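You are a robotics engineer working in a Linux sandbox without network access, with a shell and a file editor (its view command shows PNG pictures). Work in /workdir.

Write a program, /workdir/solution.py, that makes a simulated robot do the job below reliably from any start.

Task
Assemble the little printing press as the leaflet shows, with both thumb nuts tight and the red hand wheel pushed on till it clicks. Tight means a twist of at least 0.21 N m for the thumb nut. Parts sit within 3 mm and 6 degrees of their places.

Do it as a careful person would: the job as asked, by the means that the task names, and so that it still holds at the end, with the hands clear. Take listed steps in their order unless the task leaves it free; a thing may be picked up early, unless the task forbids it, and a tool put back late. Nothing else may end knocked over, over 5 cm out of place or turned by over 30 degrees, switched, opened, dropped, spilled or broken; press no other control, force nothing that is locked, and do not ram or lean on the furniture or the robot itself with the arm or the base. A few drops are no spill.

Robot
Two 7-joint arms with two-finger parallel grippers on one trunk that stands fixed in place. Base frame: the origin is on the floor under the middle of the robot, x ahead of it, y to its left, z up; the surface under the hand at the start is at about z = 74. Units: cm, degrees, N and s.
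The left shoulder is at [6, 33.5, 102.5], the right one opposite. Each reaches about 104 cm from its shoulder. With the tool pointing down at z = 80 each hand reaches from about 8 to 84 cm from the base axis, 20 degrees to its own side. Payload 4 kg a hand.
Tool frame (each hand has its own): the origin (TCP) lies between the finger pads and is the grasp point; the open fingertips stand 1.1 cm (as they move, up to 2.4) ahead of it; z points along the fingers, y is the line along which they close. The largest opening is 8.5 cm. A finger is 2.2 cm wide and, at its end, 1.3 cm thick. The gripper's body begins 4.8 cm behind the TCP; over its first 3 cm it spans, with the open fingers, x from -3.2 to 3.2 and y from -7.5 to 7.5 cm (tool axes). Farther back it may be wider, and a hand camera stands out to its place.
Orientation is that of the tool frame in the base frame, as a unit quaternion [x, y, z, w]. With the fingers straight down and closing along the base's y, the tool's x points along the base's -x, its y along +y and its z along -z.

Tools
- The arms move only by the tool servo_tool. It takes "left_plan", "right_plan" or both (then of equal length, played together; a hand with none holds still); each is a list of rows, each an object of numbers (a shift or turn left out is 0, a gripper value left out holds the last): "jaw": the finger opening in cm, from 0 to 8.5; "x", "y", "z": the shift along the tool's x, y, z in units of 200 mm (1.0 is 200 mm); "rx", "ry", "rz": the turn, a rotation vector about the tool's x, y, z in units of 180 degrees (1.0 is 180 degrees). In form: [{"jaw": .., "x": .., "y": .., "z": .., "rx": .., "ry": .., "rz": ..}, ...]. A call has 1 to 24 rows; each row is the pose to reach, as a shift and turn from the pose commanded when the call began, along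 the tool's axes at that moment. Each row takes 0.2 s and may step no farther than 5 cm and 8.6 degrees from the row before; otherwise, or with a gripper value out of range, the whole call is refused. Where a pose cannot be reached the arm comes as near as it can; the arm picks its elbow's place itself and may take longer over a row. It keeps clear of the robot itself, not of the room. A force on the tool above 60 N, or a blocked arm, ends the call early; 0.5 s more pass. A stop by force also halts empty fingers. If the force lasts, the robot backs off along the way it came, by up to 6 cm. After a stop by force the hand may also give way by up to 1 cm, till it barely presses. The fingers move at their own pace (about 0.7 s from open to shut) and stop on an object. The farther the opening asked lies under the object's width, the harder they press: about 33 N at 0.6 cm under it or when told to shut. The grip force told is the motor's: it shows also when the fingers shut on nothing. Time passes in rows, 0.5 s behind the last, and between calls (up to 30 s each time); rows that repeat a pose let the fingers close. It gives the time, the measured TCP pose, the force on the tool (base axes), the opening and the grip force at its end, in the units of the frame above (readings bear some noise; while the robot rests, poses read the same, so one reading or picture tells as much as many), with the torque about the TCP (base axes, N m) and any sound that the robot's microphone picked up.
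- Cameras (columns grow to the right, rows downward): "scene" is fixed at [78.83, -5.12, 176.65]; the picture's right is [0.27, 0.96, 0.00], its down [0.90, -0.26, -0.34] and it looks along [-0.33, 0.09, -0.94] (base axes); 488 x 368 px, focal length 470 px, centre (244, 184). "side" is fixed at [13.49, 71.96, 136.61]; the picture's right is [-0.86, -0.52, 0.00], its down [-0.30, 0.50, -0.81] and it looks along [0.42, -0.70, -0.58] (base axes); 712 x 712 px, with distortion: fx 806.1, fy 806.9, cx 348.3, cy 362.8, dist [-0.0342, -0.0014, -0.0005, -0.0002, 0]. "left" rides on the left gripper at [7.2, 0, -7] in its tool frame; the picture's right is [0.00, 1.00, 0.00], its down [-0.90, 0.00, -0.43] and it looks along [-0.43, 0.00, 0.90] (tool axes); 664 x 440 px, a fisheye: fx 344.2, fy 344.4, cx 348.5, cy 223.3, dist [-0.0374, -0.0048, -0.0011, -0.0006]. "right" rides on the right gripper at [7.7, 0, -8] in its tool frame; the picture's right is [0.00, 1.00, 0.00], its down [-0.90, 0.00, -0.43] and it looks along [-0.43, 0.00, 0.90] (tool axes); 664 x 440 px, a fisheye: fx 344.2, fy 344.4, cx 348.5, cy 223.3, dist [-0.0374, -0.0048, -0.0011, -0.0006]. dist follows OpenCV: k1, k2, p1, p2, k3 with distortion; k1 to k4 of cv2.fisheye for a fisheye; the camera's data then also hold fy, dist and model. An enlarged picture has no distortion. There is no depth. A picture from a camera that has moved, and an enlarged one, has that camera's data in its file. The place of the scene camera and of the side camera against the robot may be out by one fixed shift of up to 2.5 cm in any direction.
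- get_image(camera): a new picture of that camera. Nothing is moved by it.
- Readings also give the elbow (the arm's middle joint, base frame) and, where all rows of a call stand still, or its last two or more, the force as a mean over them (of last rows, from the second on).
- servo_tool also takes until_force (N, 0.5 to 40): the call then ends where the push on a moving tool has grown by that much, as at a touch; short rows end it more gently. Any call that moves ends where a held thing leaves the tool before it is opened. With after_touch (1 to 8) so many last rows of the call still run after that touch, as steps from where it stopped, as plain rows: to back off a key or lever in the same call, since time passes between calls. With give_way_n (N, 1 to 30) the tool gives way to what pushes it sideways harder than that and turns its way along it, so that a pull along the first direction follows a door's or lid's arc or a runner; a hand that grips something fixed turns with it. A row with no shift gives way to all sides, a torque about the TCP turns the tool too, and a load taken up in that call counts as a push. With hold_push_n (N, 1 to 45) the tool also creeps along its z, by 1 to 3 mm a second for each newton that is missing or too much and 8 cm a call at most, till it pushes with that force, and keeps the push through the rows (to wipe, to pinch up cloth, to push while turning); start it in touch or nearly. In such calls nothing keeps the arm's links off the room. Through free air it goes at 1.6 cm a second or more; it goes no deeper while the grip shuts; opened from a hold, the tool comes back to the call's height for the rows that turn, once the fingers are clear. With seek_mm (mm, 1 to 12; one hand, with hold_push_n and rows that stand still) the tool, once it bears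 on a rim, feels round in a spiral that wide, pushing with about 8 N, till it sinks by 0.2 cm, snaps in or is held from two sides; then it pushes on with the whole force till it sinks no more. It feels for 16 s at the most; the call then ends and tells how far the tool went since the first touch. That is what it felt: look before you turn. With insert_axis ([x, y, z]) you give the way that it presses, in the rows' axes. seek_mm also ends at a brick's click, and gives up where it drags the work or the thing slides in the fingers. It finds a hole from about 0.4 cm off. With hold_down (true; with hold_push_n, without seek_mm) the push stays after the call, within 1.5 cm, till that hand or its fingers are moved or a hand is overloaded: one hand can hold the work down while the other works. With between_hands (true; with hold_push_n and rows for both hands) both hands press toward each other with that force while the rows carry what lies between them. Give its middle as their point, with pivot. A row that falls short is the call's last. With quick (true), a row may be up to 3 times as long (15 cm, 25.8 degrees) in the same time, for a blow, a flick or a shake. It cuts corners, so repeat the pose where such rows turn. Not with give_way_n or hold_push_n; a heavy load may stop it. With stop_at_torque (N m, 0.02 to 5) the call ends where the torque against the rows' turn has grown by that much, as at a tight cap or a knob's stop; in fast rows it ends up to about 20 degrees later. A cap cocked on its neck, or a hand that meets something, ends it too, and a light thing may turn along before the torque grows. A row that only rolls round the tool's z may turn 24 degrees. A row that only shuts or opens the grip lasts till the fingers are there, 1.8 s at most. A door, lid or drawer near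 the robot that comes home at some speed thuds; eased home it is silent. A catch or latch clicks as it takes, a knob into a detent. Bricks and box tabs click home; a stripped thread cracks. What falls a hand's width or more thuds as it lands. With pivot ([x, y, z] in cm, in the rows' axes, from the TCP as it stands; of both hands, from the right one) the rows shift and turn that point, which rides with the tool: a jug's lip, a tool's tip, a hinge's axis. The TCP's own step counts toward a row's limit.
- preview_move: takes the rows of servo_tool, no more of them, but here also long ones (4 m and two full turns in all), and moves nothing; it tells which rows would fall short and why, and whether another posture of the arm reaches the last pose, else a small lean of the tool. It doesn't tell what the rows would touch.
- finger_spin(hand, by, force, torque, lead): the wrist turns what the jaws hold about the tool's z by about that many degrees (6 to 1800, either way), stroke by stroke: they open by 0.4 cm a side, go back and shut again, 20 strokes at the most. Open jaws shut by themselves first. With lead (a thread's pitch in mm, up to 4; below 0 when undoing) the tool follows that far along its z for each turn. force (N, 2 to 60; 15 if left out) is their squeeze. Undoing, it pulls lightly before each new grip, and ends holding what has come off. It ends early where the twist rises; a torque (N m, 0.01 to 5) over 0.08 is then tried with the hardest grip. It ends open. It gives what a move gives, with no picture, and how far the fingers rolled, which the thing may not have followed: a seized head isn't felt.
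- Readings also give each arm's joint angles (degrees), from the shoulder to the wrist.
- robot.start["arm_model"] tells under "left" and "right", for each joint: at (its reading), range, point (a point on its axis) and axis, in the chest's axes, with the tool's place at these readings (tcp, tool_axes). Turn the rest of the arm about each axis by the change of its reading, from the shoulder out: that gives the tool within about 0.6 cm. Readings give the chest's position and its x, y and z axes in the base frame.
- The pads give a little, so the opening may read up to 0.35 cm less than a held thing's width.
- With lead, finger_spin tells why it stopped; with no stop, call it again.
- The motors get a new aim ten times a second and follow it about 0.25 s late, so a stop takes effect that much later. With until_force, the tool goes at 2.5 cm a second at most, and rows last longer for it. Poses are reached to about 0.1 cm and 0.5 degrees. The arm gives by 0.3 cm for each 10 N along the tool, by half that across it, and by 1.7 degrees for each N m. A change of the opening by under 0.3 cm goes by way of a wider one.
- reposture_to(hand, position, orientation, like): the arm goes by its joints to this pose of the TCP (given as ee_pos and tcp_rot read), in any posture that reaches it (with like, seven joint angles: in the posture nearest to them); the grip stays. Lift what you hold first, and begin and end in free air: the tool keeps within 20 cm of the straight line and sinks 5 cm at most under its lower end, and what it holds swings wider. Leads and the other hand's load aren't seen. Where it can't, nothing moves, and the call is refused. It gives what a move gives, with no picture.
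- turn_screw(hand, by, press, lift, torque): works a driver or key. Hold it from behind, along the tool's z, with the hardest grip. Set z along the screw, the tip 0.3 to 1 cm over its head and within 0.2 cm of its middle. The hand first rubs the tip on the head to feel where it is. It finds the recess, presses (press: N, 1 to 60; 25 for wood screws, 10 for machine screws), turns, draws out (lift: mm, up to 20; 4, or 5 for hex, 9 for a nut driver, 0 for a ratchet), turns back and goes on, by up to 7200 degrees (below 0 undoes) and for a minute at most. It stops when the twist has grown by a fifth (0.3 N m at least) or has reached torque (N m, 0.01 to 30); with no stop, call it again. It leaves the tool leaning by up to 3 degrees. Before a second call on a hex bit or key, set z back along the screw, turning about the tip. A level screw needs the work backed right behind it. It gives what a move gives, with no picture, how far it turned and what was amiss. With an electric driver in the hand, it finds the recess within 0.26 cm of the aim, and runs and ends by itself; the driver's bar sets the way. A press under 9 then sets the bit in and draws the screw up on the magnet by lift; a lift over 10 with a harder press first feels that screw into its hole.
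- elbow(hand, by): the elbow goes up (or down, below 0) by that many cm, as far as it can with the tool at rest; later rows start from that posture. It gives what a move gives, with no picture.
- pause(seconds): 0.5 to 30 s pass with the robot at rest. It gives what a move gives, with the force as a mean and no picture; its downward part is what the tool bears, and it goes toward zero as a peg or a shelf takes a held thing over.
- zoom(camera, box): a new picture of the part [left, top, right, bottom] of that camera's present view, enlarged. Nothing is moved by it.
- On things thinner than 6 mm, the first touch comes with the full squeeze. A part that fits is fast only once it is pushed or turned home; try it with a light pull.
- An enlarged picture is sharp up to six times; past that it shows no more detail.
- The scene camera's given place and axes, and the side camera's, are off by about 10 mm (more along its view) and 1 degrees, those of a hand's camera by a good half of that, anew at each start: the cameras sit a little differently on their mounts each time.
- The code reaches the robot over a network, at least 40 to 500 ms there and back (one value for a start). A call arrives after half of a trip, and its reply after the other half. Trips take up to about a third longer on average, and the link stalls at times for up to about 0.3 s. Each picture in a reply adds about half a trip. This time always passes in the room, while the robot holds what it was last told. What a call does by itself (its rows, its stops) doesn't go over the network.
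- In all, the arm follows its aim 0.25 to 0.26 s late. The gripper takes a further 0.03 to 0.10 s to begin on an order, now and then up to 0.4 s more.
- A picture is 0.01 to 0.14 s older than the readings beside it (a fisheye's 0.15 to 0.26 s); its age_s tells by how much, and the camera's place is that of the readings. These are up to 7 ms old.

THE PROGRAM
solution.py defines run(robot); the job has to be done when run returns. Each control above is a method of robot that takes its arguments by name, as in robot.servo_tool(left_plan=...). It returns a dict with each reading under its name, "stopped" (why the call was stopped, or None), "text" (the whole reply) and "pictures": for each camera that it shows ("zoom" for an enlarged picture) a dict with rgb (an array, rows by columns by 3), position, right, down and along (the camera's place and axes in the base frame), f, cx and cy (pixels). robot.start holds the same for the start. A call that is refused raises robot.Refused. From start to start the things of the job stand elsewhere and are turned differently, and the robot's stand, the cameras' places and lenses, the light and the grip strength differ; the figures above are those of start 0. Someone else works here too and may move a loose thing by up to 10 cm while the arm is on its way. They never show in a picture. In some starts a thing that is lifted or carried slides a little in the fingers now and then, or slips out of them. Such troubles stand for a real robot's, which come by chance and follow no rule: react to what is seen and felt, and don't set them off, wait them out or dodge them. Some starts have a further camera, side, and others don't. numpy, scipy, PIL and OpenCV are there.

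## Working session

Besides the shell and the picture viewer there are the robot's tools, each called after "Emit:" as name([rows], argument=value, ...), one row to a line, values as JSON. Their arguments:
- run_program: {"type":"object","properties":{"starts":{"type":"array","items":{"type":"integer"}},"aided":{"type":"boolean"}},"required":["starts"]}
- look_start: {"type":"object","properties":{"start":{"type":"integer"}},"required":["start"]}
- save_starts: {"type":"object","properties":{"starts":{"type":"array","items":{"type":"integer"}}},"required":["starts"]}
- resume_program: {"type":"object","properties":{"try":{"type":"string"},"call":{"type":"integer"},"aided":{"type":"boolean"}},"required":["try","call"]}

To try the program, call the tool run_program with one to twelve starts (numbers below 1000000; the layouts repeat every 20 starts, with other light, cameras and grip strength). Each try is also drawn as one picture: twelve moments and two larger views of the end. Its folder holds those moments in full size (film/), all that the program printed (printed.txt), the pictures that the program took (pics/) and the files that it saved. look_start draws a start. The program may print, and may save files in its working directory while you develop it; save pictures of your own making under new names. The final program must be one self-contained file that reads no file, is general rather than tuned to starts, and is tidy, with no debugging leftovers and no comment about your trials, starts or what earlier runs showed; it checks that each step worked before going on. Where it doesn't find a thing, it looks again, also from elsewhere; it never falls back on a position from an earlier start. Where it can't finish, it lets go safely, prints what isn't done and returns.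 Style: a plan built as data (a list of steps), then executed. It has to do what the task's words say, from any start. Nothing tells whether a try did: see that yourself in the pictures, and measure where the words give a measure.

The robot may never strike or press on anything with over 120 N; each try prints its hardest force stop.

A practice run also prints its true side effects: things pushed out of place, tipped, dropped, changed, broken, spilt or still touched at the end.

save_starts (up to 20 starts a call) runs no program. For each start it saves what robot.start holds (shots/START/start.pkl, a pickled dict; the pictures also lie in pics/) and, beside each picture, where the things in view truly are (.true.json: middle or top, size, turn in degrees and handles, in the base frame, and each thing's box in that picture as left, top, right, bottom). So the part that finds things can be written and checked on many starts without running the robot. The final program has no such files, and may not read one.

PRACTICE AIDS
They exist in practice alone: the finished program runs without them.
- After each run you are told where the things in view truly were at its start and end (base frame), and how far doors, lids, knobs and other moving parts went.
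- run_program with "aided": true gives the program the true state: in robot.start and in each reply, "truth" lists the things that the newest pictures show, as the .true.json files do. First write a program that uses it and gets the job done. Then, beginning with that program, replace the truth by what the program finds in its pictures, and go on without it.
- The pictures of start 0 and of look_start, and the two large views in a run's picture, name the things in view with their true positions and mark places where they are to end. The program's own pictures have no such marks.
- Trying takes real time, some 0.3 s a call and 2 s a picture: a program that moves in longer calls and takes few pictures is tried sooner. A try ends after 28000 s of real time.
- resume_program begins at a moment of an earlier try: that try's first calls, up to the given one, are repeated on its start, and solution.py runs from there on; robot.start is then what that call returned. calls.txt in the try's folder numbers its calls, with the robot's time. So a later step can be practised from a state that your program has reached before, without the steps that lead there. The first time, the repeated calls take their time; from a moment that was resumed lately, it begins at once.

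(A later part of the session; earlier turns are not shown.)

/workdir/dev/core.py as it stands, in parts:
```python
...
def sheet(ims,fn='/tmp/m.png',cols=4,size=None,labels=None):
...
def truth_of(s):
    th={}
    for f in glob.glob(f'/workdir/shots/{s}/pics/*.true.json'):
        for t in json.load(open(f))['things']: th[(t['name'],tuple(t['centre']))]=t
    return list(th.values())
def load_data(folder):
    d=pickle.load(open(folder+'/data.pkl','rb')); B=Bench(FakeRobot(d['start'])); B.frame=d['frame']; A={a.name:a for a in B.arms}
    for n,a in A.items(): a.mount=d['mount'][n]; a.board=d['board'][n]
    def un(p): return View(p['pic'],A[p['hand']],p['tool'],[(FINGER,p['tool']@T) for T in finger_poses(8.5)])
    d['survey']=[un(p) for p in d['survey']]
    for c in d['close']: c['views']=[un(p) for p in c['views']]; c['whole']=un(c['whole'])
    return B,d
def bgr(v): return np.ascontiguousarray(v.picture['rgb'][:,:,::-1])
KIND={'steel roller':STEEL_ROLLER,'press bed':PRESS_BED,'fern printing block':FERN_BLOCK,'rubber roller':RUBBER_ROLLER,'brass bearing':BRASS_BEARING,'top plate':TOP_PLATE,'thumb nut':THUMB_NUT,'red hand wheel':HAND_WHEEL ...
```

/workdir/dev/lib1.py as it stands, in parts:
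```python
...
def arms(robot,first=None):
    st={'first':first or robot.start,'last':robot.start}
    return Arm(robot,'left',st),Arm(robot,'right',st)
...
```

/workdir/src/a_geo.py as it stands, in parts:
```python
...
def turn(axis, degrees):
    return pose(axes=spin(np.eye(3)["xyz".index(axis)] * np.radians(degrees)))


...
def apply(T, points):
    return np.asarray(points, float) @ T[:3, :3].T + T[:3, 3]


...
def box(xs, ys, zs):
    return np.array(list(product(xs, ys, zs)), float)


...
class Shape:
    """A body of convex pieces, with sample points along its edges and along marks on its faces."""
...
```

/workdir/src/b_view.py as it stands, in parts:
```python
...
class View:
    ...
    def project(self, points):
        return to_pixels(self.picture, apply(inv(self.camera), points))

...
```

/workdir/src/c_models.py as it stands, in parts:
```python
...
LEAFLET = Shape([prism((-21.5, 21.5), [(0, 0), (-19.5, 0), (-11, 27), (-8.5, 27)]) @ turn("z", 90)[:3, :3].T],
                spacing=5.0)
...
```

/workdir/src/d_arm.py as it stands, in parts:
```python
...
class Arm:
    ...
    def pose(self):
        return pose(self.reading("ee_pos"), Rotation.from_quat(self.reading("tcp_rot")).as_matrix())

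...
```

View /tmp/m.png

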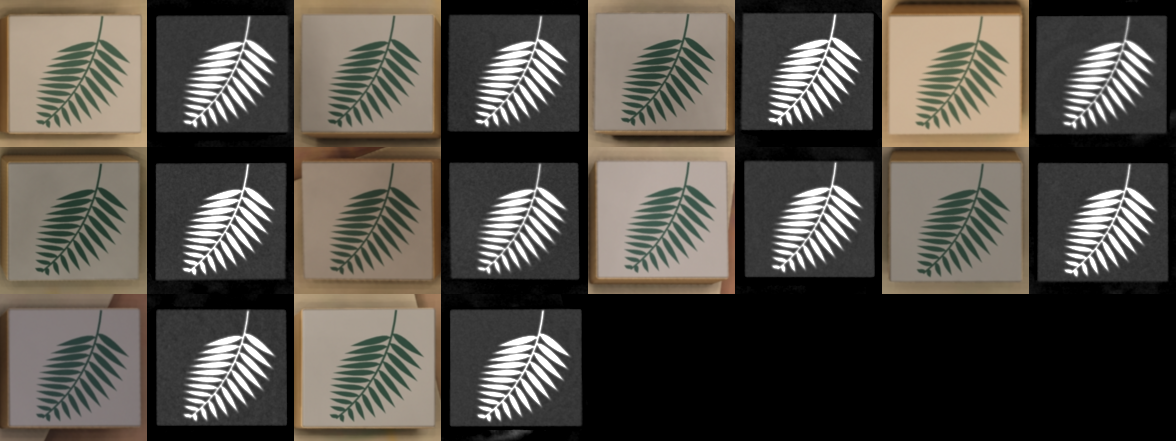

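View /tmp/n.png

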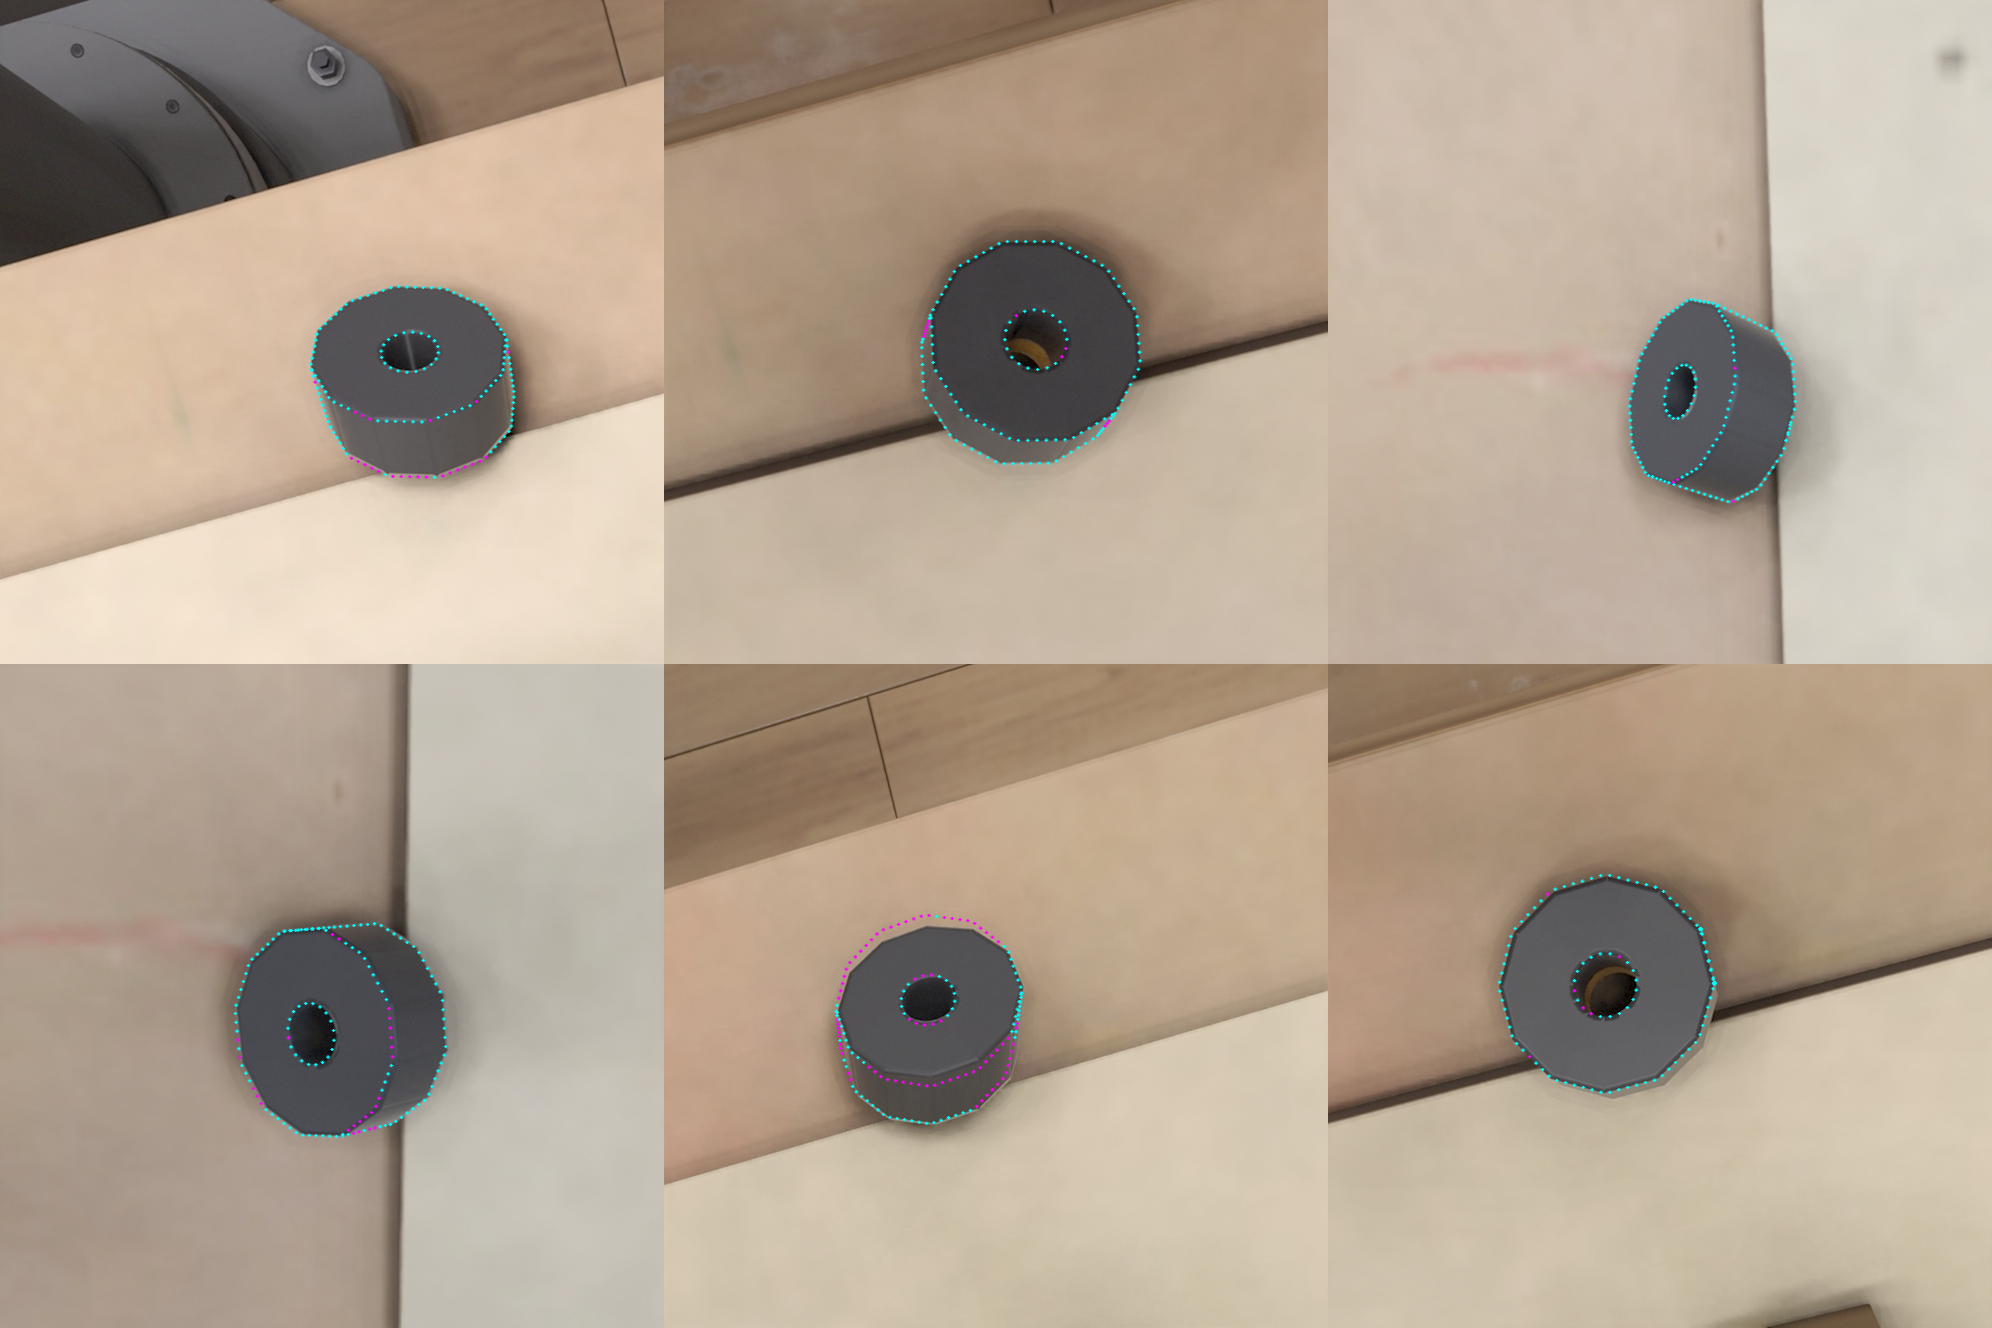

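```bash
cd /workdir; cat > /tmp/v2.py <<'EOF'
exec(open('/workdir/dev/core.py').read())
ims=[]
BOARD=Shape([box((-12,20),(-39,39),(-0.6,0))],spacing=0.8)
for s in [100,102,116]:
    B,d=load_data(f'/workdir/runs/010_start{s}')
    if s==100: print(B.arms[0].low,B.arms[0].high,B.arms[1].low,B.arms[1].high)
    for v in d['survey']:
        im=bgr(v).copy()
        lt=[t for t in d['truth'] if 'leaflet' in t['name']][0]
        L=pose((lt['centre'][0]-9.65,lt['centre'][1],74))@turn('z',lt['yaw']+90)
        for sh,T in ((BOARD,B.frame),(Shape(LEAFLET.pieces,spacing=1),L)):
            for u,w in v.project(apply(T,sh.points)): cv2.circle(im,(int(u),int(w)),1,(255,0,255),-1)
        ims.append(im)
sheet(ims,cols=4,size=500)
for s in range(20):
    th=truth_of(s); f=[t for t in th if 'frame' in t['name']][0]; b=[t for t in th if 'board' in t['name']][0]; l=[t for t in th if 'leaflet' in t['name']]
    l=l[0] if l else None
    near=[(t['name'][-7:],round(t['centre'][0]-l['centre'][0]+9.65,1),round(t['centre'][1]-l['centre'][1],1)) for t in th if l and t['name'] in KIND and t['centre'][0]>l['centre'][0]-9.65-4.5]
    print(s,f['centre'],f['yaw'],np.round(np.array(b['centre'])-f['centre'],1)[:2],b['yaw'],l and (np.round(np.array(l['centre'])-f['centre'],1)[:2],l['yaw']),near)
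EOF
python3 /tmp/v2.py
```

```text
[-175. -126. -175.    2. -175. -117. -175.] [175. 126. 175. 145. 175. 117. 175.] [-175. -126. -175.    2. -175. -117. -175.] [175. 126. 175. 145. 175. 117. 175.]
0 [50.2, 0.0, 80.8] -90.0 [4. 0.] -90.0 (array([31.,  0.]), -90.0) [('umb nut', -0.1, 29.0)]
1 [40.2, -10.0, 80.8] -90.0 [4. 0.] -90.0 (array([31.4,  2.1]), -91.0) []
2 [40.2, 0.0, 80.8] -90.0 [4. 0.] -90.0 (array([31.3, -1.2]), -90.0) [('ess bed', -3.8, 34.3), ('bearing', -3.1, 1.8)]
3 [45.2, 5.0, 80.8] -90.0 [4. 0.] -90.0 (array([31.,  0.]), -90.0) []
4 [40.2, 0.0, 80.8] -90.0 [4. 0.] -90.0 (array([31.5, -0.1]), -89.0) [('umb nut', 2.0, 29.0)]
5 [50.2, 0.0, 80.8] -90.0 [4. 0.] -90.0 (array([31.,  0.]), -90.0) [('umb nut', -3.6, 18.5)]
6 [40.2, 0.0, 80.8] -90.0 [4. 0.] -90.0 (array([31.6, -1.6]), -91.0) []
7 [35.2, -5.0, 80.8] -90.0 [4. 0.] -90.0 (array([31.,  0.]), -90.0) [('umb nut', -3.8, 2.6)]
8 [40.2, 5.0, 80.8] -90.0 [4. 0.] -90.0 (array([31.5,  0.3]), -91.0) []
9 [45.2, 5.0, 80.8] -90.0 [4. 0.] -90.0 None []
10 [45.2, 5.0, 80.8] -90.0 [4. 0.] -90.0 (array([31.,  0.]), -90.0) []
11 [45.2, 5.0, 80.8] -90.0 [4. 0.] -90.0 (array([31.,  0.]), -90.0) []
12 [45.2, 5.0, 80.8] -90.0 [4. 0.] -90.0 (array([31.2, -5.1]), -91.0) [('bearing', -2.9, 24.1)]
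13 [40.2, -5.0, 80.8] -90.0 [4. 0.] -90.0 (array([31.4,  1.8]), -90.0) []
14 [50.2, 0.0, 80.8] -90.0 [4. 0.] -90.0 (array([31.,  0.]), -90.0) []
15 [45.2, 0.0, 80.8] -90.0 [4. 0.] -90.0 (array([31.,  0.]), -90.0) [('p plate', -3.8, -28.3)]
16 [45.2, 15.0, 80.8] -90.0 [4. 0.] -90.0 (array([31.,  0.]), -90.0) []
17 [45.2, -5.0, 80.8] -90.0 [4. 0.] -90.0 (array([31.,  0.]), -90.0) []
18 [50.2, 0.0, 80.8] -90.0 [4. 0.] -90.0 (array([31.,  0.]), -90.0) [('ess bed', -4.0, 28.4)]
19 [35.2, -5.0, 80.8] -90.0 [4. 0.] -90.0 (array([31.,  0.]), -90.0) [('bearing', -3.1, -7.1)]
```

View /tmp/m.png

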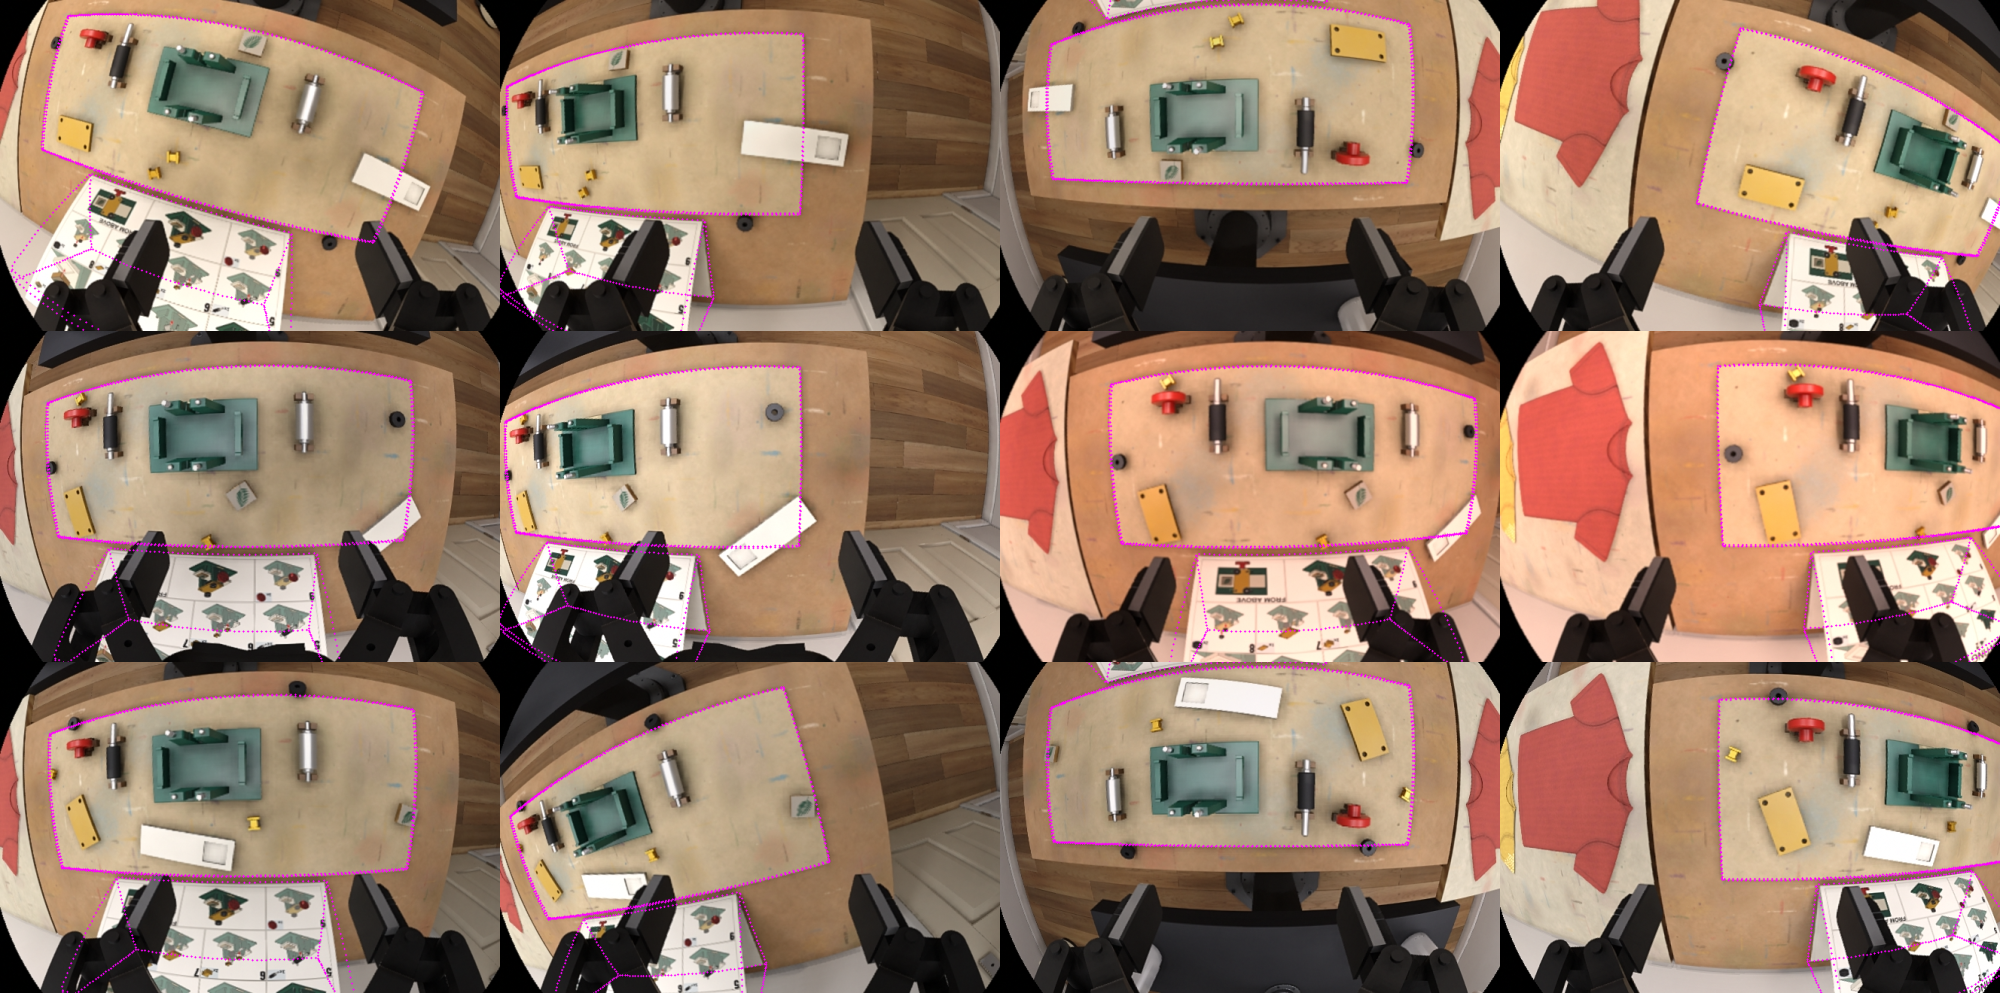

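```bash
cd /workdir; cat dev/exp3.py; for r in 007 008 009; do echo == $r; grep -v "^ *rel\|_pre\|_held\|_over\|_oth" runs/${r}_start0/printed.txt | cut -c1-210 | tail -48; done
```

```text
def short(r): return '\n'.join(l for l in r['text'].split('\n') if not l.startswith(('left','chest','right_elbow','truth','right_j','right j')))
def run(robot):
    first=pickle.load(open('/workdir/shots/0/start.pkl','rb'))
    L,R=arms(robot,first)
    L.pred=L.q
    Q=Rx(4.4)*Rz(-91.2)*DOWN; p=np.array([44.99,-39.82,74.92])+Rx(4.4).apply([0,0,-.15+tip(2.9)])
    R.go(np.r_[p[:2],95],Q,jaw=4.4); fine(R,p+[0,0,2],Q); R.go(p,Q,step=.3,until_force=4); fine(R,p,Q); R.jaw(0); rep(R,'shut'); err=Q.inv().apply(R.p-p); print(err)
    R.go(p+[0,0,4]); R.go(np.r_[p[:2],97])
    Q=Rz(-200)*DOWN; p=F0+[-4.2,-2,12.35+.7+tip(2.9)]+Q.apply([err[0],0,0])
    R.go(np.r_[p[:2],97],Q); R.go(R.p,Rz(-155-R.q[6])*Q); Q=R.R; print(R.q)
    Q=Rz(np.degrees(np.arctan2(*(-Q.as_matrix()[1::-1,0]))))*DOWN; p=F0+[-4.2,-2,12.35+.7+tip(2.9)]+Q.apply([err[0],0,0])
    fine(R,p+[0,0,.6],Q); rep(R,'above')
    R.go(p-[0,0,1.5],Q,step=.08,until_force=4); rep(R,'touch'); print(R.p-p)
    def roll(a,dz,n,**kw):
        rows=[{'rz':a*k/n/180,'z':dz*k/n/20} for k in range(1,n+1)]
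        q0=R.q[6]; r=R.call('servo_tool',right_plan=rows,**kw); rep(R,f'roll{R.q[6]-q0:.0f}'); print('   ',R.q); return r
    sgn=1
    for i in range(10):
        r=roll(300,.104,20,stop_at_torque=.15)
        if r['stopped']: break
        R.jaw(4.); roll(-300,0,13); R.jaw(0); rep(R,'shut')
    R.call('pause',seconds=1); print(short(R.last))
    for i in range(8):
        r=roll(2,0,2); R.call('pause',seconds=.5); rep(R,'   p')
        if abs(R.T[2])>.33: break
    R.jaw(4.); rep(R,'open'); R.go(R.p+[0,0,8])
    Q=Rz(-180)*DOWN; p=np.array([44.61-.9,-24.96,77.93+1.2])
    R.go(np.r_[p[:2],97],Q,jaw=7.5); fine(R,p+[0,0,5],Q); snap(robot,R,'wheel_pre',[(p-[0,0,1],130)]); R.go(p,Q,step=.4,until_force=5); fine(R,p,Q); R.jaw(0); rep(R,'shut'); err=R.p-p
    R.go(R.p+[0,0,4],step=1); snap(robot,R,'wheel_held',[(R.p-[0,0,1],130)]); R.go(np.r_[p[:2],97])
    p=F0+[-8.2,0,7.57+1.2]+err*[1,0,1]
    R.go(np.r_[p[:2]-[2.6,0],97],Q); fine(R,p-[2.6,0,0],Q); rep(R,'front'); snap(robot,R,'wheel_over',[(R.p-[0,0,1],130)]); snap(robot,L,'wheel_oth',[(R.p-[0,0,1],70)])
    for f in (6,10,14,18,22,26,30):
        r=R.go(p+[.5,0,0],Q,step=.1,until_force=f); print(f,R.p-p); print(short(r))
        snap(robot,L,f'wheel_oth{f}',[(R.p-[0,0,1],70)])
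        if 'click' in r['text']: break
    R.jaw(7.5); R.go(R.p+[0,0,10])
== 007
shut       left [40.84  5.67 77.7 ] F [-0.7 -0.3 -0.3] T [-0.01  0.02  0.04] gap 3.59 32.8  [('truth', [{'name': 'steel roller', 'centre': [50.2, 0.0, 77.3], 'size': [2.8, 2.8, 10.0], 'yaw': -90.0, 'tilt': 90, 
up         left [40.92  5.72 81.73] F [-0.1  0.2  0.6] T [ 0.02  0.05 -0.02] gap 3.59 32.3  [('truth', [{'name': 'steel roller', 'centre': [50.2, 0.0, 77.3], 'size': [2.8, 2.8, 10.0], 'yaw': -90.0, 'tilt': 90, 
above      left [50.21 -5.61 84.3 ] F [-0.1  0.4  0.2] T [0.01 0.01 0.01] gap 3.59 32.4  [('truth', [{'name': 'steel roller', 'centre': [50.2, 0.0, 77.3], 'size': [2.8, 2.8, 10.0], 'yaw': -90.0, 'tilt': 90, 'fo
down       left [50.11 -5.67 82.87] F [ 0.  -0.3 -0.8] T [-0.02  0.03 -0.05] gap 3.59 32.2  [('truth', [{'name': 'steel roller', 'centre': [50.2, 0.0, 77.3], 'size': [2.8, 2.8, 10.0], 'yaw': -90.0, 'tilt': 90, 
stopped: stopped in row 14 (left hand): the force on the tool changed by as much as was asked; the commanded pose now lies on the row's line, as far along as the tool got
touch      left [50.2  -5.61 82.42] F [0.9 0.6 0.5] T [-0.01  0.   -0.01] gap 3.59 32.6 stopped in row 14 (left hand): the force on the tool changed by as much as was asked; the commanded pose now lies on the r
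rest       left [50.2  -5.61 82.42] F [0.6 0.1 0. ] T [0.02 0.   0.05] gap 3.59 32.4  [('truth', [{'name': 'steel roller', 'centre': [50.2, 0.0, 77.3], 'size': [2.8, 2.8, 10.0], 'yaw': -90.0, 'tilt': 90, 'foot_
open       left [50.2  -5.61 82.42] F [ 0.4  0.2 -0.4] T [ 0.01 -0.01  0.01] gap 4.59 0.1  [('truth', [{'name': 'steel roller', 'centre': [50.2, 0.0, 77.3], 'size': [2.8, 2.8, 10.0], 'yaw': -90.0, 'tilt': 90, '
at         right [ 48.02 -17.16  78.45] F [-0.6 -0.4 -0.2] T [ 0.03  0.02 -0.01] gap 4.46 0.0  [('truth', [{'name': 'steel roller', 'centre': [50.2, 0.0, 77.3], 'size': [2.8, 2.8, 10.0], 'yaw': -90.0, 'tilt': 9
shut       right [ 48.01 -17.04  78.53] F [-0.8  2.7  0.3] T [ 0.04 -0.02  0.  ] gap 2.79 33.4  [('truth', [{'name': 'steel roller', 'centre': [50.2, 0.0, 77.3], 'size': [2.8, 2.8, 10.0], 'yaw': -90.0, 'tilt': 
up         right [ 48.29 -17.    82.3 ] F [-0.8 -0.6 -1.9] T [ 0.02  0.01 -0.01] gap 2.79 32.8  [('truth', [{'name': 'steel roller', 'centre': [50.2, 0.0, 77.3], 'size': [2.8, 2.8, 10.0], 'yaw': -90.0, 'tilt': 
above      right [5.012e+01 6.000e-02 8.716e+01] F [ 0.7  0.6 -3.3] T [-0.01  0.    0.  ] gap 2.79 32.7  [('truth', [{'name': 'steel roller', 'centre': [50.2, 0.0, 77.3], 'size': [2.8, 2.8, 10.0], 'yaw': -90.0,
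down       right [5.015e+01 8.000e-02 8.519e+01] F [-0.4  0.  -1.3] T [ 0.01 -0.01 -0.04] gap 2.79 32.4  [('truth', [{'name': 'steel roller', 'centre': [50.2, 0.0, 77.3], 'size': [2.8, 2.8, 10.0], 'yaw': -90.0,
down       right [5.016e+01 5.000e-02 8.408e+01] F [-0.1 -0.2 -2.3] T [-0.03 -0.04 -0.04] gap 2.79 32.7  [('truth', [{'name': 'steel roller', 'centre': [50.2, 0.0, 77.3], 'size': [2.8, 2.8, 10.0], 'yaw': -90.0,
stopped: stopped in row 6 (right hand): the force on the tool changed by as much as was asked; the commanded pose now lies on the row's line, as far along as the tool got
touch      right [5.017e+01 3.000e-02 8.390e+01] F [-0.7 -0.3  0.7] T [-0.01 -0.04  0.02] gap 2.79 32.9 stopped in row 6 (right hand): the force on the tool changed by as much as was asked; the commanded pose n
rest       right [5.017e+01 3.000e-02 8.390e+01] F [ 0.  -0.5  0.3] T [-0.02 -0.03 -0.04] gap 2.79 32.5  [('truth', [{'name': 'steel roller', 'centre': [50.2, 0.0, 77.3], 'size': [2.8, 2.8, 10.0], 'yaw': -90.0,
open       right [5.018e+01 3.000e-02 8.391e+01] F [ 0.6  0.2 -0.2] T [-0.01  0.02  0.03] gap 3.78 0.1  [('truth', [{'name': 'steel roller', 'centre': [50.2, 0.0, 77.3], 'size': [2.8, 2.8, 10.0], 'yaw': -90.0, 
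at         right [62.49 -2.72 77.48] F [-0.3 -0.6 -0.5] T [ 0.01 -0.02  0.01] gap 3.65 0.1  [('truth', [{'name': 'steel roller', 'centre': [50.2, 0.0, 77.3], 'size': [2.8, 2.8, 10.0], 'yaw': -90.0, 'tilt': 90, 
shut       right [62.5  -2.72 77.48] F [1.1 0.4 1.4] T [ 0.03 -0.02 -0.01] gap 2.13 33.1  [('truth', [{'name': 'steel roller', 'centre': [50.2, 0.0, 77.3], 'size': [2.8, 2.8, 10.0], 'yaw': -90.0, 'tilt': 90, 'f
up         right [62.61 -2.6  81.46] F [-0.2 -1.  -0.7] T [-0.03 -0.02 -0.01] gap 2.13 32.7  [('truth', [{'name': 'steel roller', 'centre': [50.2, 0.0, 77.3], 'size': [2.8, 2.8, 10.0], 'yaw': -90.0, 'tilt': 90,
above      right [5.429e+01 2.000e-02 8.788e+01] F [ 1.1  0.  -0.8] T [ 0.02 -0.01  0.  ] gap 2.13 33.1  [('truth', [{'name': 'steel roller', 'centre': [50.2, 0.0, 77.3], 'size': [2.8, 2.8, 10.0], 'yaw': -90.0,
stopped: stopped in row 7 (right hand): the force on the tool changed by as much as was asked; the commanded pose now lies on the row's line, as far along as the tool got
down       right [ 5.444e+01 -3.000e-02  8.711e+01] F [-0.1 -1.9  1.5] T [-0.02 -0.04  0.01] gap 2.13 33.4 stopped in row 7 (right hand): the force on the tool changed by as much as was asked; the commanded pos
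stopped: stopped in row 7 (right hand): the force on the tool changed by as much as was asked; the commanded pose now lies on the row's line, as far along as the tool got
touch      right [ 5.445e+01 -4.000e-02  8.706e+01] F [-1.  -1.3  0.4] T [-0.07 -0.02  0.  ] gap 2.13 33.0 stopped in row 7 (right hand): the force on the tool changed by as much as was asked; the commanded pos
rest       right [ 5.446e+01 -2.000e-02  8.713e+01] F [ 0.4 -2.   0.5] T [-0.07  0.02 -0.04] gap 2.13 32.3  [('truth', [{'name': 'steel roller', 'centre': [50.2, 0.0, 77.3], 'size': [2.8, 2.8, 10.0], 'yaw': -90
open       right [54.48  0.1  87.  ] F [0.1 0.4 1.3] T [-0.02  0.01 -0.03] gap 3.07 0.1  [('truth', [{'name': 'steel roller', 'centre': [50.2, 0.0, 77.3], 'size': [2.8, 2.8, 10.0], 'yaw': -90.0, 'tilt': 90, 'fo
at         right [66.59 -5.81 77.46] F [0.7 0.4 0.2] T [-0.01  0.   -0.02] gap 3.69 0.0  [('truth', [{'name': 'steel roller', 'centre': [50.2, 0.0, 77.3], 'size': [2.8, 2.8, 10.0], 'yaw': -90.0, 'tilt': 90, 'fo
shut       right [66.6  -5.8  77.47] F [ 1.  -0.3  0.9] T [0.   0.02 0.02] gap 0.0 26.5  [('truth', [{'name': 'steel roller', 'centre': [50.2, 0.0, 77.3], 'size': [2.8, 2.8, 10.0], 'yaw': -90.0, 'tilt': 90, 'fo
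up         right [66.59 -5.6  81.65] F [ 0.8 -0.1 -0.3] T [ 0.02 -0.02 -0.02] gap 0.0 26.9  [('truth', [{'name': 'steel roller', 'centre': [50.2, 0.0, 77.3], 'size': [2.8, 2.8, 10.0], 'yaw': -90.0, 'tilt': 90, 
above      right [4.596e+01 6.000e-02 8.793e+01] F [ 0.2 -0.3 -0.3] T [-0.01  0.    0.01] gap 0.0 26.5  [('truth', [{'name': 'steel roller', 'centre': [50.2, 0.0, 77.3], 'size': [2.8, 2.8, 10.0], 'yaw': -90.0, 
stopped: stopped in row 8 (right hand): the force on the tool changed by as much as was asked; the commanded pose now lies on the row's line, as far along as the tool got
down       right [4.596e+01 2.000e-02 8.681e+01] F [ 0.6 -0.3 -0.8] T [ 0.01 -0.02 -0.02] gap 0.0 26.6 stopped in row 8 (right hand): the force on the tool changed by as much as was asked; the commanded pose no
stopped: stopped in row 6 (right hand): the force on the tool changed by as much as was asked; the commanded pose now lies on the row's line, as far along as the tool got
touch      right [4.598e+01 3.000e-02 8.681e+01] F [ 0.8 -0.1  0.6] T [-0.03 -0.02  0.  ] gap 0.0 23.2 stopped in row 6 (right hand): the force on the tool changed by as much as was asked; the commanded pose no
rest       right [ 4.610e+01 -1.000e-02  8.683e+01] F [ 0.2  0.1 -0.2] T [-0.02  0.01 -0.01] gap 0.0 26.6  [('truth', [{'name': 'steel roller', 'centre': [50.2, 0.0, 77.3], 'size': [2.8, 2.8, 10.0], 'yaw': -90.
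open       right [ 4.611e+01 -1.000e-02  8.683e+01] F [0.  0.  0.3] T [ 0.03  0.   -0.01] gap 3.07 0.0  [('truth', [{'name': 'steel roller', 'centre': [50.2, 0.0, 77.3], 'size': [2.8, 2.8, 10.0], 'yaw': -90.0, 
at         right [ 63.73 -26.95  76.86] F [ 0.   0.7 -0.1] T [-0.01 -0.01 -0.01] gap 7.43 0.1  [('truth', [{'name': 'steel roller', 'centre': [50.2, 0.0, 77.3], 'size': [2.8, 2.8, 10.0], 'yaw': -90.0, 'tilt': 9
shut       right [ 63.73 -26.94  76.9 ] F [0.6 0.5 0.2] T [-0.03 -0.02  0.03] gap 5.81 32.2  [('truth', [{'name': 'steel roller', 'centre': [50.2, 0.0, 77.3], 'size': [2.8, 2.8, 10.0], 'yaw': -90.0, 'tilt': 90,
up         right [ 63.78 -26.82  80.71] F [-0.1  0.3 -1.5] T [ 0.01  0.01 -0.01] gap 5.81 32.8  [('truth', [{'name': 'steel roller', 'centre': [50.2, 0.0, 77.3], 'size': [2.8, 2.8, 10.0], 'yaw': -90.0, 'tilt': 
above      right [ 5.021e+01 -4.000e-02  8.979e+01] F [ 0.6 -0.8 -1.9] T [ 0.01  0.02 -0.01] gap 5.81 32.2  [('truth', [{'name': 'steel roller', 'centre': [50.2, 0.0, 77.3], 'size': [2.8, 2.8, 10.0], 'yaw': -90
stopped: stopped in row 6 (right hand): the force on the tool changed by as much as was asked; the commanded pose now lies on the row's line, as far along as the tool got
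down       right [ 5.018e+01 -2.000e-02  8.914e+01] F [-0.7  0.5 -2.2] T [-0.01 -0.01  0.01] gap 5.81 32.9 stopped in row 6 (right hand): the force on the tool changed by as much as was asked; the commanded pos
stopped: stopped in row 4 (right hand): the force on the tool changed by as much as was asked; the commanded pose now lies on the row's line, as far along as the tool got
touch      right [50.19  0.1  86.73] F [-0.3  0.5 -0.4] T [ 0.02 -0.03  0.01] gap 5.81 32.7 stopped in row 4 (right hand): the force on the tool changed by as much as was asked; the commanded pose now lies on t
rest       right [50.19  0.1  86.73] F [-3.3 -0.5  1.2] T [ 0.02 -0.03 -0.02] gap 5.81 32.3  [('truth', [{'name': 'steel roller', 'centre': [50.2, 0.0, 77.3], 'size': [2.8, 2.8, 10.0], 'yaw': -90.0, 'tilt': 90,
open       right [5.031e+01 7.000e-02 8.676e+01] F [ 0.5 -0.3  0.3] T [-0.01  0.   -0.01] gap 6.85 0.0  [('truth', [{'name': 'steel roller', 'centre': [50.2, 0.0, 77.3], 'size': [2.8, 2.8, 10.0], 'yaw': -90.0, 
== 008
z1 426.6 [ 0.06 -0.06  1.06] [ 0.16 -0.16 -0.  ]
  hold 428.1 [-0.    0.01 -0.01] [-0.16  0.16  0.  ]
z-1 430.1 [-0.01  0.04 -0.89] [0. 0. 0.]
  hold 431.5 [-0.   -0.01 -0.  ] [0. 0. 0.]
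z-1 433.4 [-0.01  0.01 -1.03] [0. 0. 0.]
  hold 434.9 [ 0.01 -0.01  0.01] [0. 0. 0.]
z-1 436.9 [ 0.06 -0.11 -0.99] [0. 0. 0.]
  hold 438.3 [-0.02 -0.    0.04] [0. 0. 0.]
shut       452.6 right [44.97, -39.97, 77.19] F [0.4 0.  1. ] T [0.03 0.01 0.04] gap 2.87 33.3  
[ 0.02417004 -0.02051068 -0.05982358]
above      466.4 right [46.04, -1.99, 90.55] F [-0.2 -0.3 -0.7] T [-0.04  0.04  0.  ] gap 2.8 32.8  
stopped: stopped in row 17 (right hand): the force on the tool changed by as much as was asked; the commanded pose now lies on the row's line, as far along as the tool got
touch      473.4 right [46.09, -2.01, 89.38] F [ 0.8 -0.1  0.2] T [-0.08 -0.07 -0.04] gap 2.8 32.6 stopped in row 17 (right hand): the force on the tool changed by as much as was asked; the commanded pose now l
[ 0.06728759 -0.00173336 -0.63499403]
t: 538.2
right_ee_pos: [45.96, -1.96, 89.16]
right_tcp_rot: [-0.174, 0.985, 0.003, 0.007]
right_ft_force: [0.6, -0.3, 0.2]
right_mean force: [-0.13, 0.0, 0.16]
right_torque: [0.02, 0.0, -0.01]
right_finger_gap: 4.22
right_grip_force: 0.1
right_joint angles: [61.5, 38.3, 39.4, 89.7, -26.9, 60.9, -175.2]
fingers rolled: 860.0
strokes: 6
t: 600.7
right_ee_pos: [46.0, -1.95, 89.02]
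right_tcp_rot: [-0.085, 0.996, -0.003, 0.006]
right_ft_force: [0.3, -0.2, 0.0]
right_mean force: [-0.22, -0.12, -0.01]
right_torque: [0.03, 0.03, 0.03]
right_finger_gap: 4.22
right_grip_force: 0.1
right_joint angles: [70.7, 44.7, 57.7, 89.6, -39.5, 67.5, -175.6]
fingers rolled: 730.0
strokes: 5
t: 668.4
right_ee_pos: [45.93, -1.99, 88.91]
right_tcp_rot: [1.0, 0.01, 0.008, -0.003]
right_ft_force: [0.6, -0.5, -0.4]
right_mean force: [-0.12, -0.06, -0.12]
right_torque: [0.02, 0.02, -0.01]
right_finger_gap: 4.22
right_grip_force: 0.2
right_joint angles: [40.5, 34.4, 4.1, 89.1, -2.5, 55.7, -34.5]
fingers rolled: 608.0
strokes: 6
stopped: the twist at the wrist rose to the torque asked for
== 009
10 [0.18 0.03 0.03]
t: 607.9
right_ee_pos: [42.2, 0.03, 83.41]
right_tcp_rot: [1.0, 0.0, -0.002, 0.0]
right_ft_force: [-8.2, -2.8, 3.9]
right_torque: [-0.05, -0.07, -0.36]
right_finger_gap: 5.8
right_grip_force: 33.3
14 [ 0.21  0.04 -0.01]
t: 612.3
right_ee_pos: [42.23, 0.04, 83.37]
right_tcp_rot: [1.0, 0.001, -0.002, 0.001]
right_ft_force: [-10.1, -1.1, 4.5]
right_torque: [-0.04, 0.0, -0.35]
right_finger_gap: 5.8
right_grip_force: 33.0
18 [2.50000000e-01 3.00000000e-02 1.42108547e-14]
t: 616.4
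right_ee_pos: [42.27, 0.03, 83.38]
right_tcp_rot: [1.0, 0.001, -0.002, 0.0]
right_ft_force: [-12.9, -2.5, 4.4]
right_torque: [-0.03, 0.14, -0.4]
right_finger_gap: 5.79
right_grip_force: 32.3
22 [ 0.27  0.04 -0.02]
t: 620.5
right_ee_pos: [42.29, 0.04, 83.36]
right_tcp_rot: [1.0, 0.001, -0.002, -0.001]
right_ft_force: [-17.0, -0.5, 4.0]
right_torque: [0.0, 0.16, -0.43]
right_finger_gap: 5.8
right_grip_force: 32.8
26 [ 0.35  0.03 -0.01]
t: 624.6
right_ee_pos: [42.37, 0.03, 83.37]
right_tcp_rot: [1.0, 0.004, -0.004, -0.001]
right_ft_force: [-19.8, -1.1, 4.9]
right_torque: [-0.04, 0.2, -0.34]
right_finger_gap: 5.8
right_grip_force: 33.1
30 [ 0.4   0.04 -0.01]
t: 628.5
right_ee_pos: [42.42, 0.04, 83.37]
right_tcp_rot: [1.0, 0.004, -0.003, 0.001]
right_ft_force: [-20.6, 0.0, 4.5]
right_torque: [0.0, 0.29, -0.24]
right_finger_gap: 5.8
right_grip_force: 33.2
```

```bash
cd /workdir; grep -v "^ *rel\|_pre\|_held\|_over\|_oth" runs/009_start0/printed.txt | cut -c1-170 | head -88 | grep -v "^    \[" | tail -52; grep -n "^x1\|^y1\|^z1\|hold" runs/008_start0/printed.txt | head -24
```

```text
roll-196   453.8 right [45.98, -1.98, 89.04] F [2.4 1.8 1.5] T [-0.04 -0.08 -0.02] gap 2.97 32.6  
roll196    461.4 right [45.95, -2.02, 88.92] F [-0.4 -0.2  0.8] T [-0.02  0.01  0.  ] gap 4.03 0.1  
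shut       463.0 right [45.98, -2.01, 88.94] F [ 0.6  0.2 -0.1] T [ 0.02 -0.04 -0.03] gap 2.73 32.4  
roll-196   468.5 right [45.99, -1.98, 88.86] F [3.4 0.9 0.5] T [-0.01 -0.02  0.03] gap 2.73 33.1  
roll196    476.1 right [45.93, -1.99, 88.86] F [-1.2  0.2  0.2] T [-0.01 -0.04 -0.01] gap 4.01 0.1  
shut       477.4 right [45.98, -1.98, 88.91] F [2.5 0.9 1.1] T [-0.01 -0.04  0.03] gap 2.97 32.8  
roll-196   483.7 right [45.98, -1.96, 88.79] F [-2.3  0.1  0.1] T [ 0.01  0.02 -0.04] gap 2.97 32.3  
roll196    490.5 right [45.91, -2.02, 88.71] F [ 0.7 -0.3  1. ] T [ 0.01  0.04 -0.02] gap 4.02 0.1  
shut       491.9 right [45.96, -2.0, 88.71] F [ 2.6  0.5 -0.1] T [ 0.02 -0.05  0.02] gap 2.98 33.0  
roll-196   497.3 right [45.99, -1.98, 88.62] F [ 4.7 -0.2  0.2] T [-0.09 -0.06  0.01] gap 2.98 32.6  
roll196    504.9 right [46.0, -2.01, 88.64] F [ 0.2  0.8 -0.3] T [0.03 0.01 0.  ] gap 4.07 0.1  
shut       506.3 right [45.98, -2.02, 88.68] F [-1.1 -0.3  1. ] T [-0.02  0.04  0.03] gap 2.79 32.5  
roll-197   511.7 right [45.99, -1.98, 88.58] F [3.  2.2 0. ] T [-0.05  0.04  0.  ] gap 2.75 32.6  
roll196    519.2 right [46.0, -1.97, 88.57] F [ 0.3 -0.2 -0.4] T [-0.03 -0.01 -0.02] gap 4.0 0.1  
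shut       520.5 right [45.99, -1.99, 88.6] F [ 0.3 -0.4  3.2] T [-0.03  0.06  0.01] gap 2.97 33.4  
roll-179   525.5 right [45.99, -1.96, 88.48] F [ 0.  -1.1  0.8] T [ 0.05  0.   -0.04] gap 2.94 33.1 stopped in row 20 (right hand): the torque grew by the amount asked; t
t: 527.3
right_ee_pos: [45.98, -1.96, 88.48]
right_tcp_rot: [-0.07, 0.998, 0.002, 0.001]
right_ft_force: [0.6, 0.6, 0.7]
right_mean force: [0.89, 0.1, 0.09]
right_torque: [-0.18, 0.05, 0.16]
right_finger_gap: 2.87
right_grip_force: 32.5
roll-2     528.6 right [45.98, -1.96, 88.48] F [ 0.7 -0.5  0.6] T [-0.2   0.06  0.33] gap 2.87 32.5  
   p       530.0 right [45.98, -1.96, 88.48] F [ 0.9  0.  -1. ] T [-0.14 -0.01  0.31] gap 2.87 33.2  
roll-2     532.1 right [45.99, -1.96, 88.48] F [-0.5  3.5 -3.6] T [-0.12  0.03  0.32] gap 2.87 32.5  
   p       533.5 right [45.99, -1.96, 88.48] F [-1.5  3.  -0.9] T [-0.04  0.05  0.1 ] gap 2.87 32.8  
roll-2     534.8 right [45.99, -1.96, 88.48] F [-0.8 -0.3 -0.2] T [ 0.05 -0.06  0.35] gap 2.87 32.5  
   p       536.2 right [45.99, -1.96, 88.48] F [-0.6 -0.3 -0.4] T [ 0.13 -0.08  0.16] gap 2.87 32.6  
roll-2     537.5 right [45.99, -1.97, 88.48] F [ 1.3  1.9 -0.5] T [ 0.04 -0.04  0.45] gap 2.87 33.2  
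   p       538.8 right [45.99, -1.97, 88.48] F [ 1.2  1.5 -0.1] T [ 0.23 -0.14  0.12] gap 2.87 32.5  
roll-1     540.1 right [45.97, -1.98, 88.48] F [ 0.3  2.6 -0.2] T [0.01 0.03 0.37] gap 2.9 32.9  
   p       541.6 right [45.97, -1.98, 88.48] F [-0.2  3.1  0.5] T [ 0.2  -0.12  0.11] gap 2.9 32.6  
roll-2     543.0 right [45.96, -1.98, 88.49] F [0.9 0.4 0.8] T [ 0.04 -0.04  0.49] gap 2.9 32.4  
   p       544.4 right [45.96, -1.98, 88.49] F [-0.2 -0.3  0.3] T [ 0.09 -0.04  0.17] gap 2.9 33.0  
roll-2     545.6 right [45.95, -1.98, 88.5] F [-0.6 -0.4 -1.5] T [-0.04  0.02  0.39] gap 2.9 33.1  
   p       547.0 right [45.96, -1.98, 88.5] F [-0.2 -0.7 -4.4] T [-0.02  0.04  0.32] gap 2.97 32.9  
roll-2     548.4 right [45.99, -1.98, 88.51] F [-2.4 -0.5 -2.1] T [0.02 0.01 0.36] gap 2.97 32.9  
   p       549.8 right [45.99, -1.98, 88.51] F [-2.  -0.3 -3.1] T [ 0.19 -0.05  0.19] gap 2.97 33.1  
open       551.9 right [46.04, -2.0, 88.56] F [ 0.6 -1.  -0.2] T [ 0.   -0.01 -0.03] gap 4.05 0.0  
UNREACHABLE right [46.04 -2.   96.56] -2.5873161421772295 [  77.   62.  100.   82.  -63.  102. -178.]
shut       575.6 right [43.73, -24.99, 79.14] F [ 0.4 -0.2 -0.9] T [ 0.   -0.01 -0.01] gap 5.8 32.9  
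front      589.8 right [39.3, -0.06, 83.4] F [ 0.8 -0.4 -0.9] T [0.01 0.01 0.02] gap 5.8 33.3  
stopped: stopped in row 13 (right hand): the force on the tool changed by as much as was asked; the commanded pose now lies on the row's line, as far along as the tool go
6 [0.16 0.04 0.04]
t: 603.6
right_ee_pos: [42.18, 0.04, 83.42]
right_tcp_rot: [1.0, -0.002, -0.001, -0.001]
right_ft_force: [-0.2, 0.2, 0.5]
right_torque: [-0.02, -0.05, -0.09]
right_finger_gap: 5.8
2:hold 393.2 [ 0.   -0.04 -0.  ] [ 0.   -0.    0.24]
3:hold 394.6 [0. 0. 0.] [0. 0. 0.]
4:hold 396.2 [0. 0. 0.] [0. 0. 0.]
25:z1 419.9 [0.07 0.03 0.94] [ 0.16 -0.   -0.  ]
26:  hold 421.4 [-0.01  0.01 -0.01] [-0.16  0.    0.  ]
27:z1 423.3 [-0.1   0.02  0.92] [ 0.16 -0.   -0.  ]
28:  hold 424.8 [ 0.03  0.01 -0.02] [-0.16  0.    0.  ]
29:z1 426.6 [ 0.06 -0.06  1.06] [ 0.16 -0.16 -0.  ]
30:  hold 428.1 [-0.    0.01 -0.01] [-0.16  0.16  0.  ]
32:  hold 431.5 [-0.   -0.01 -0.  ] [0. 0. 0.]
34:  hold 434.9 [ 0.01 -0.01  0.01] [0. 0. 0.]
36:  hold 438.3 [-0.02 -0.    0.04] [0. 0. 0.]
```

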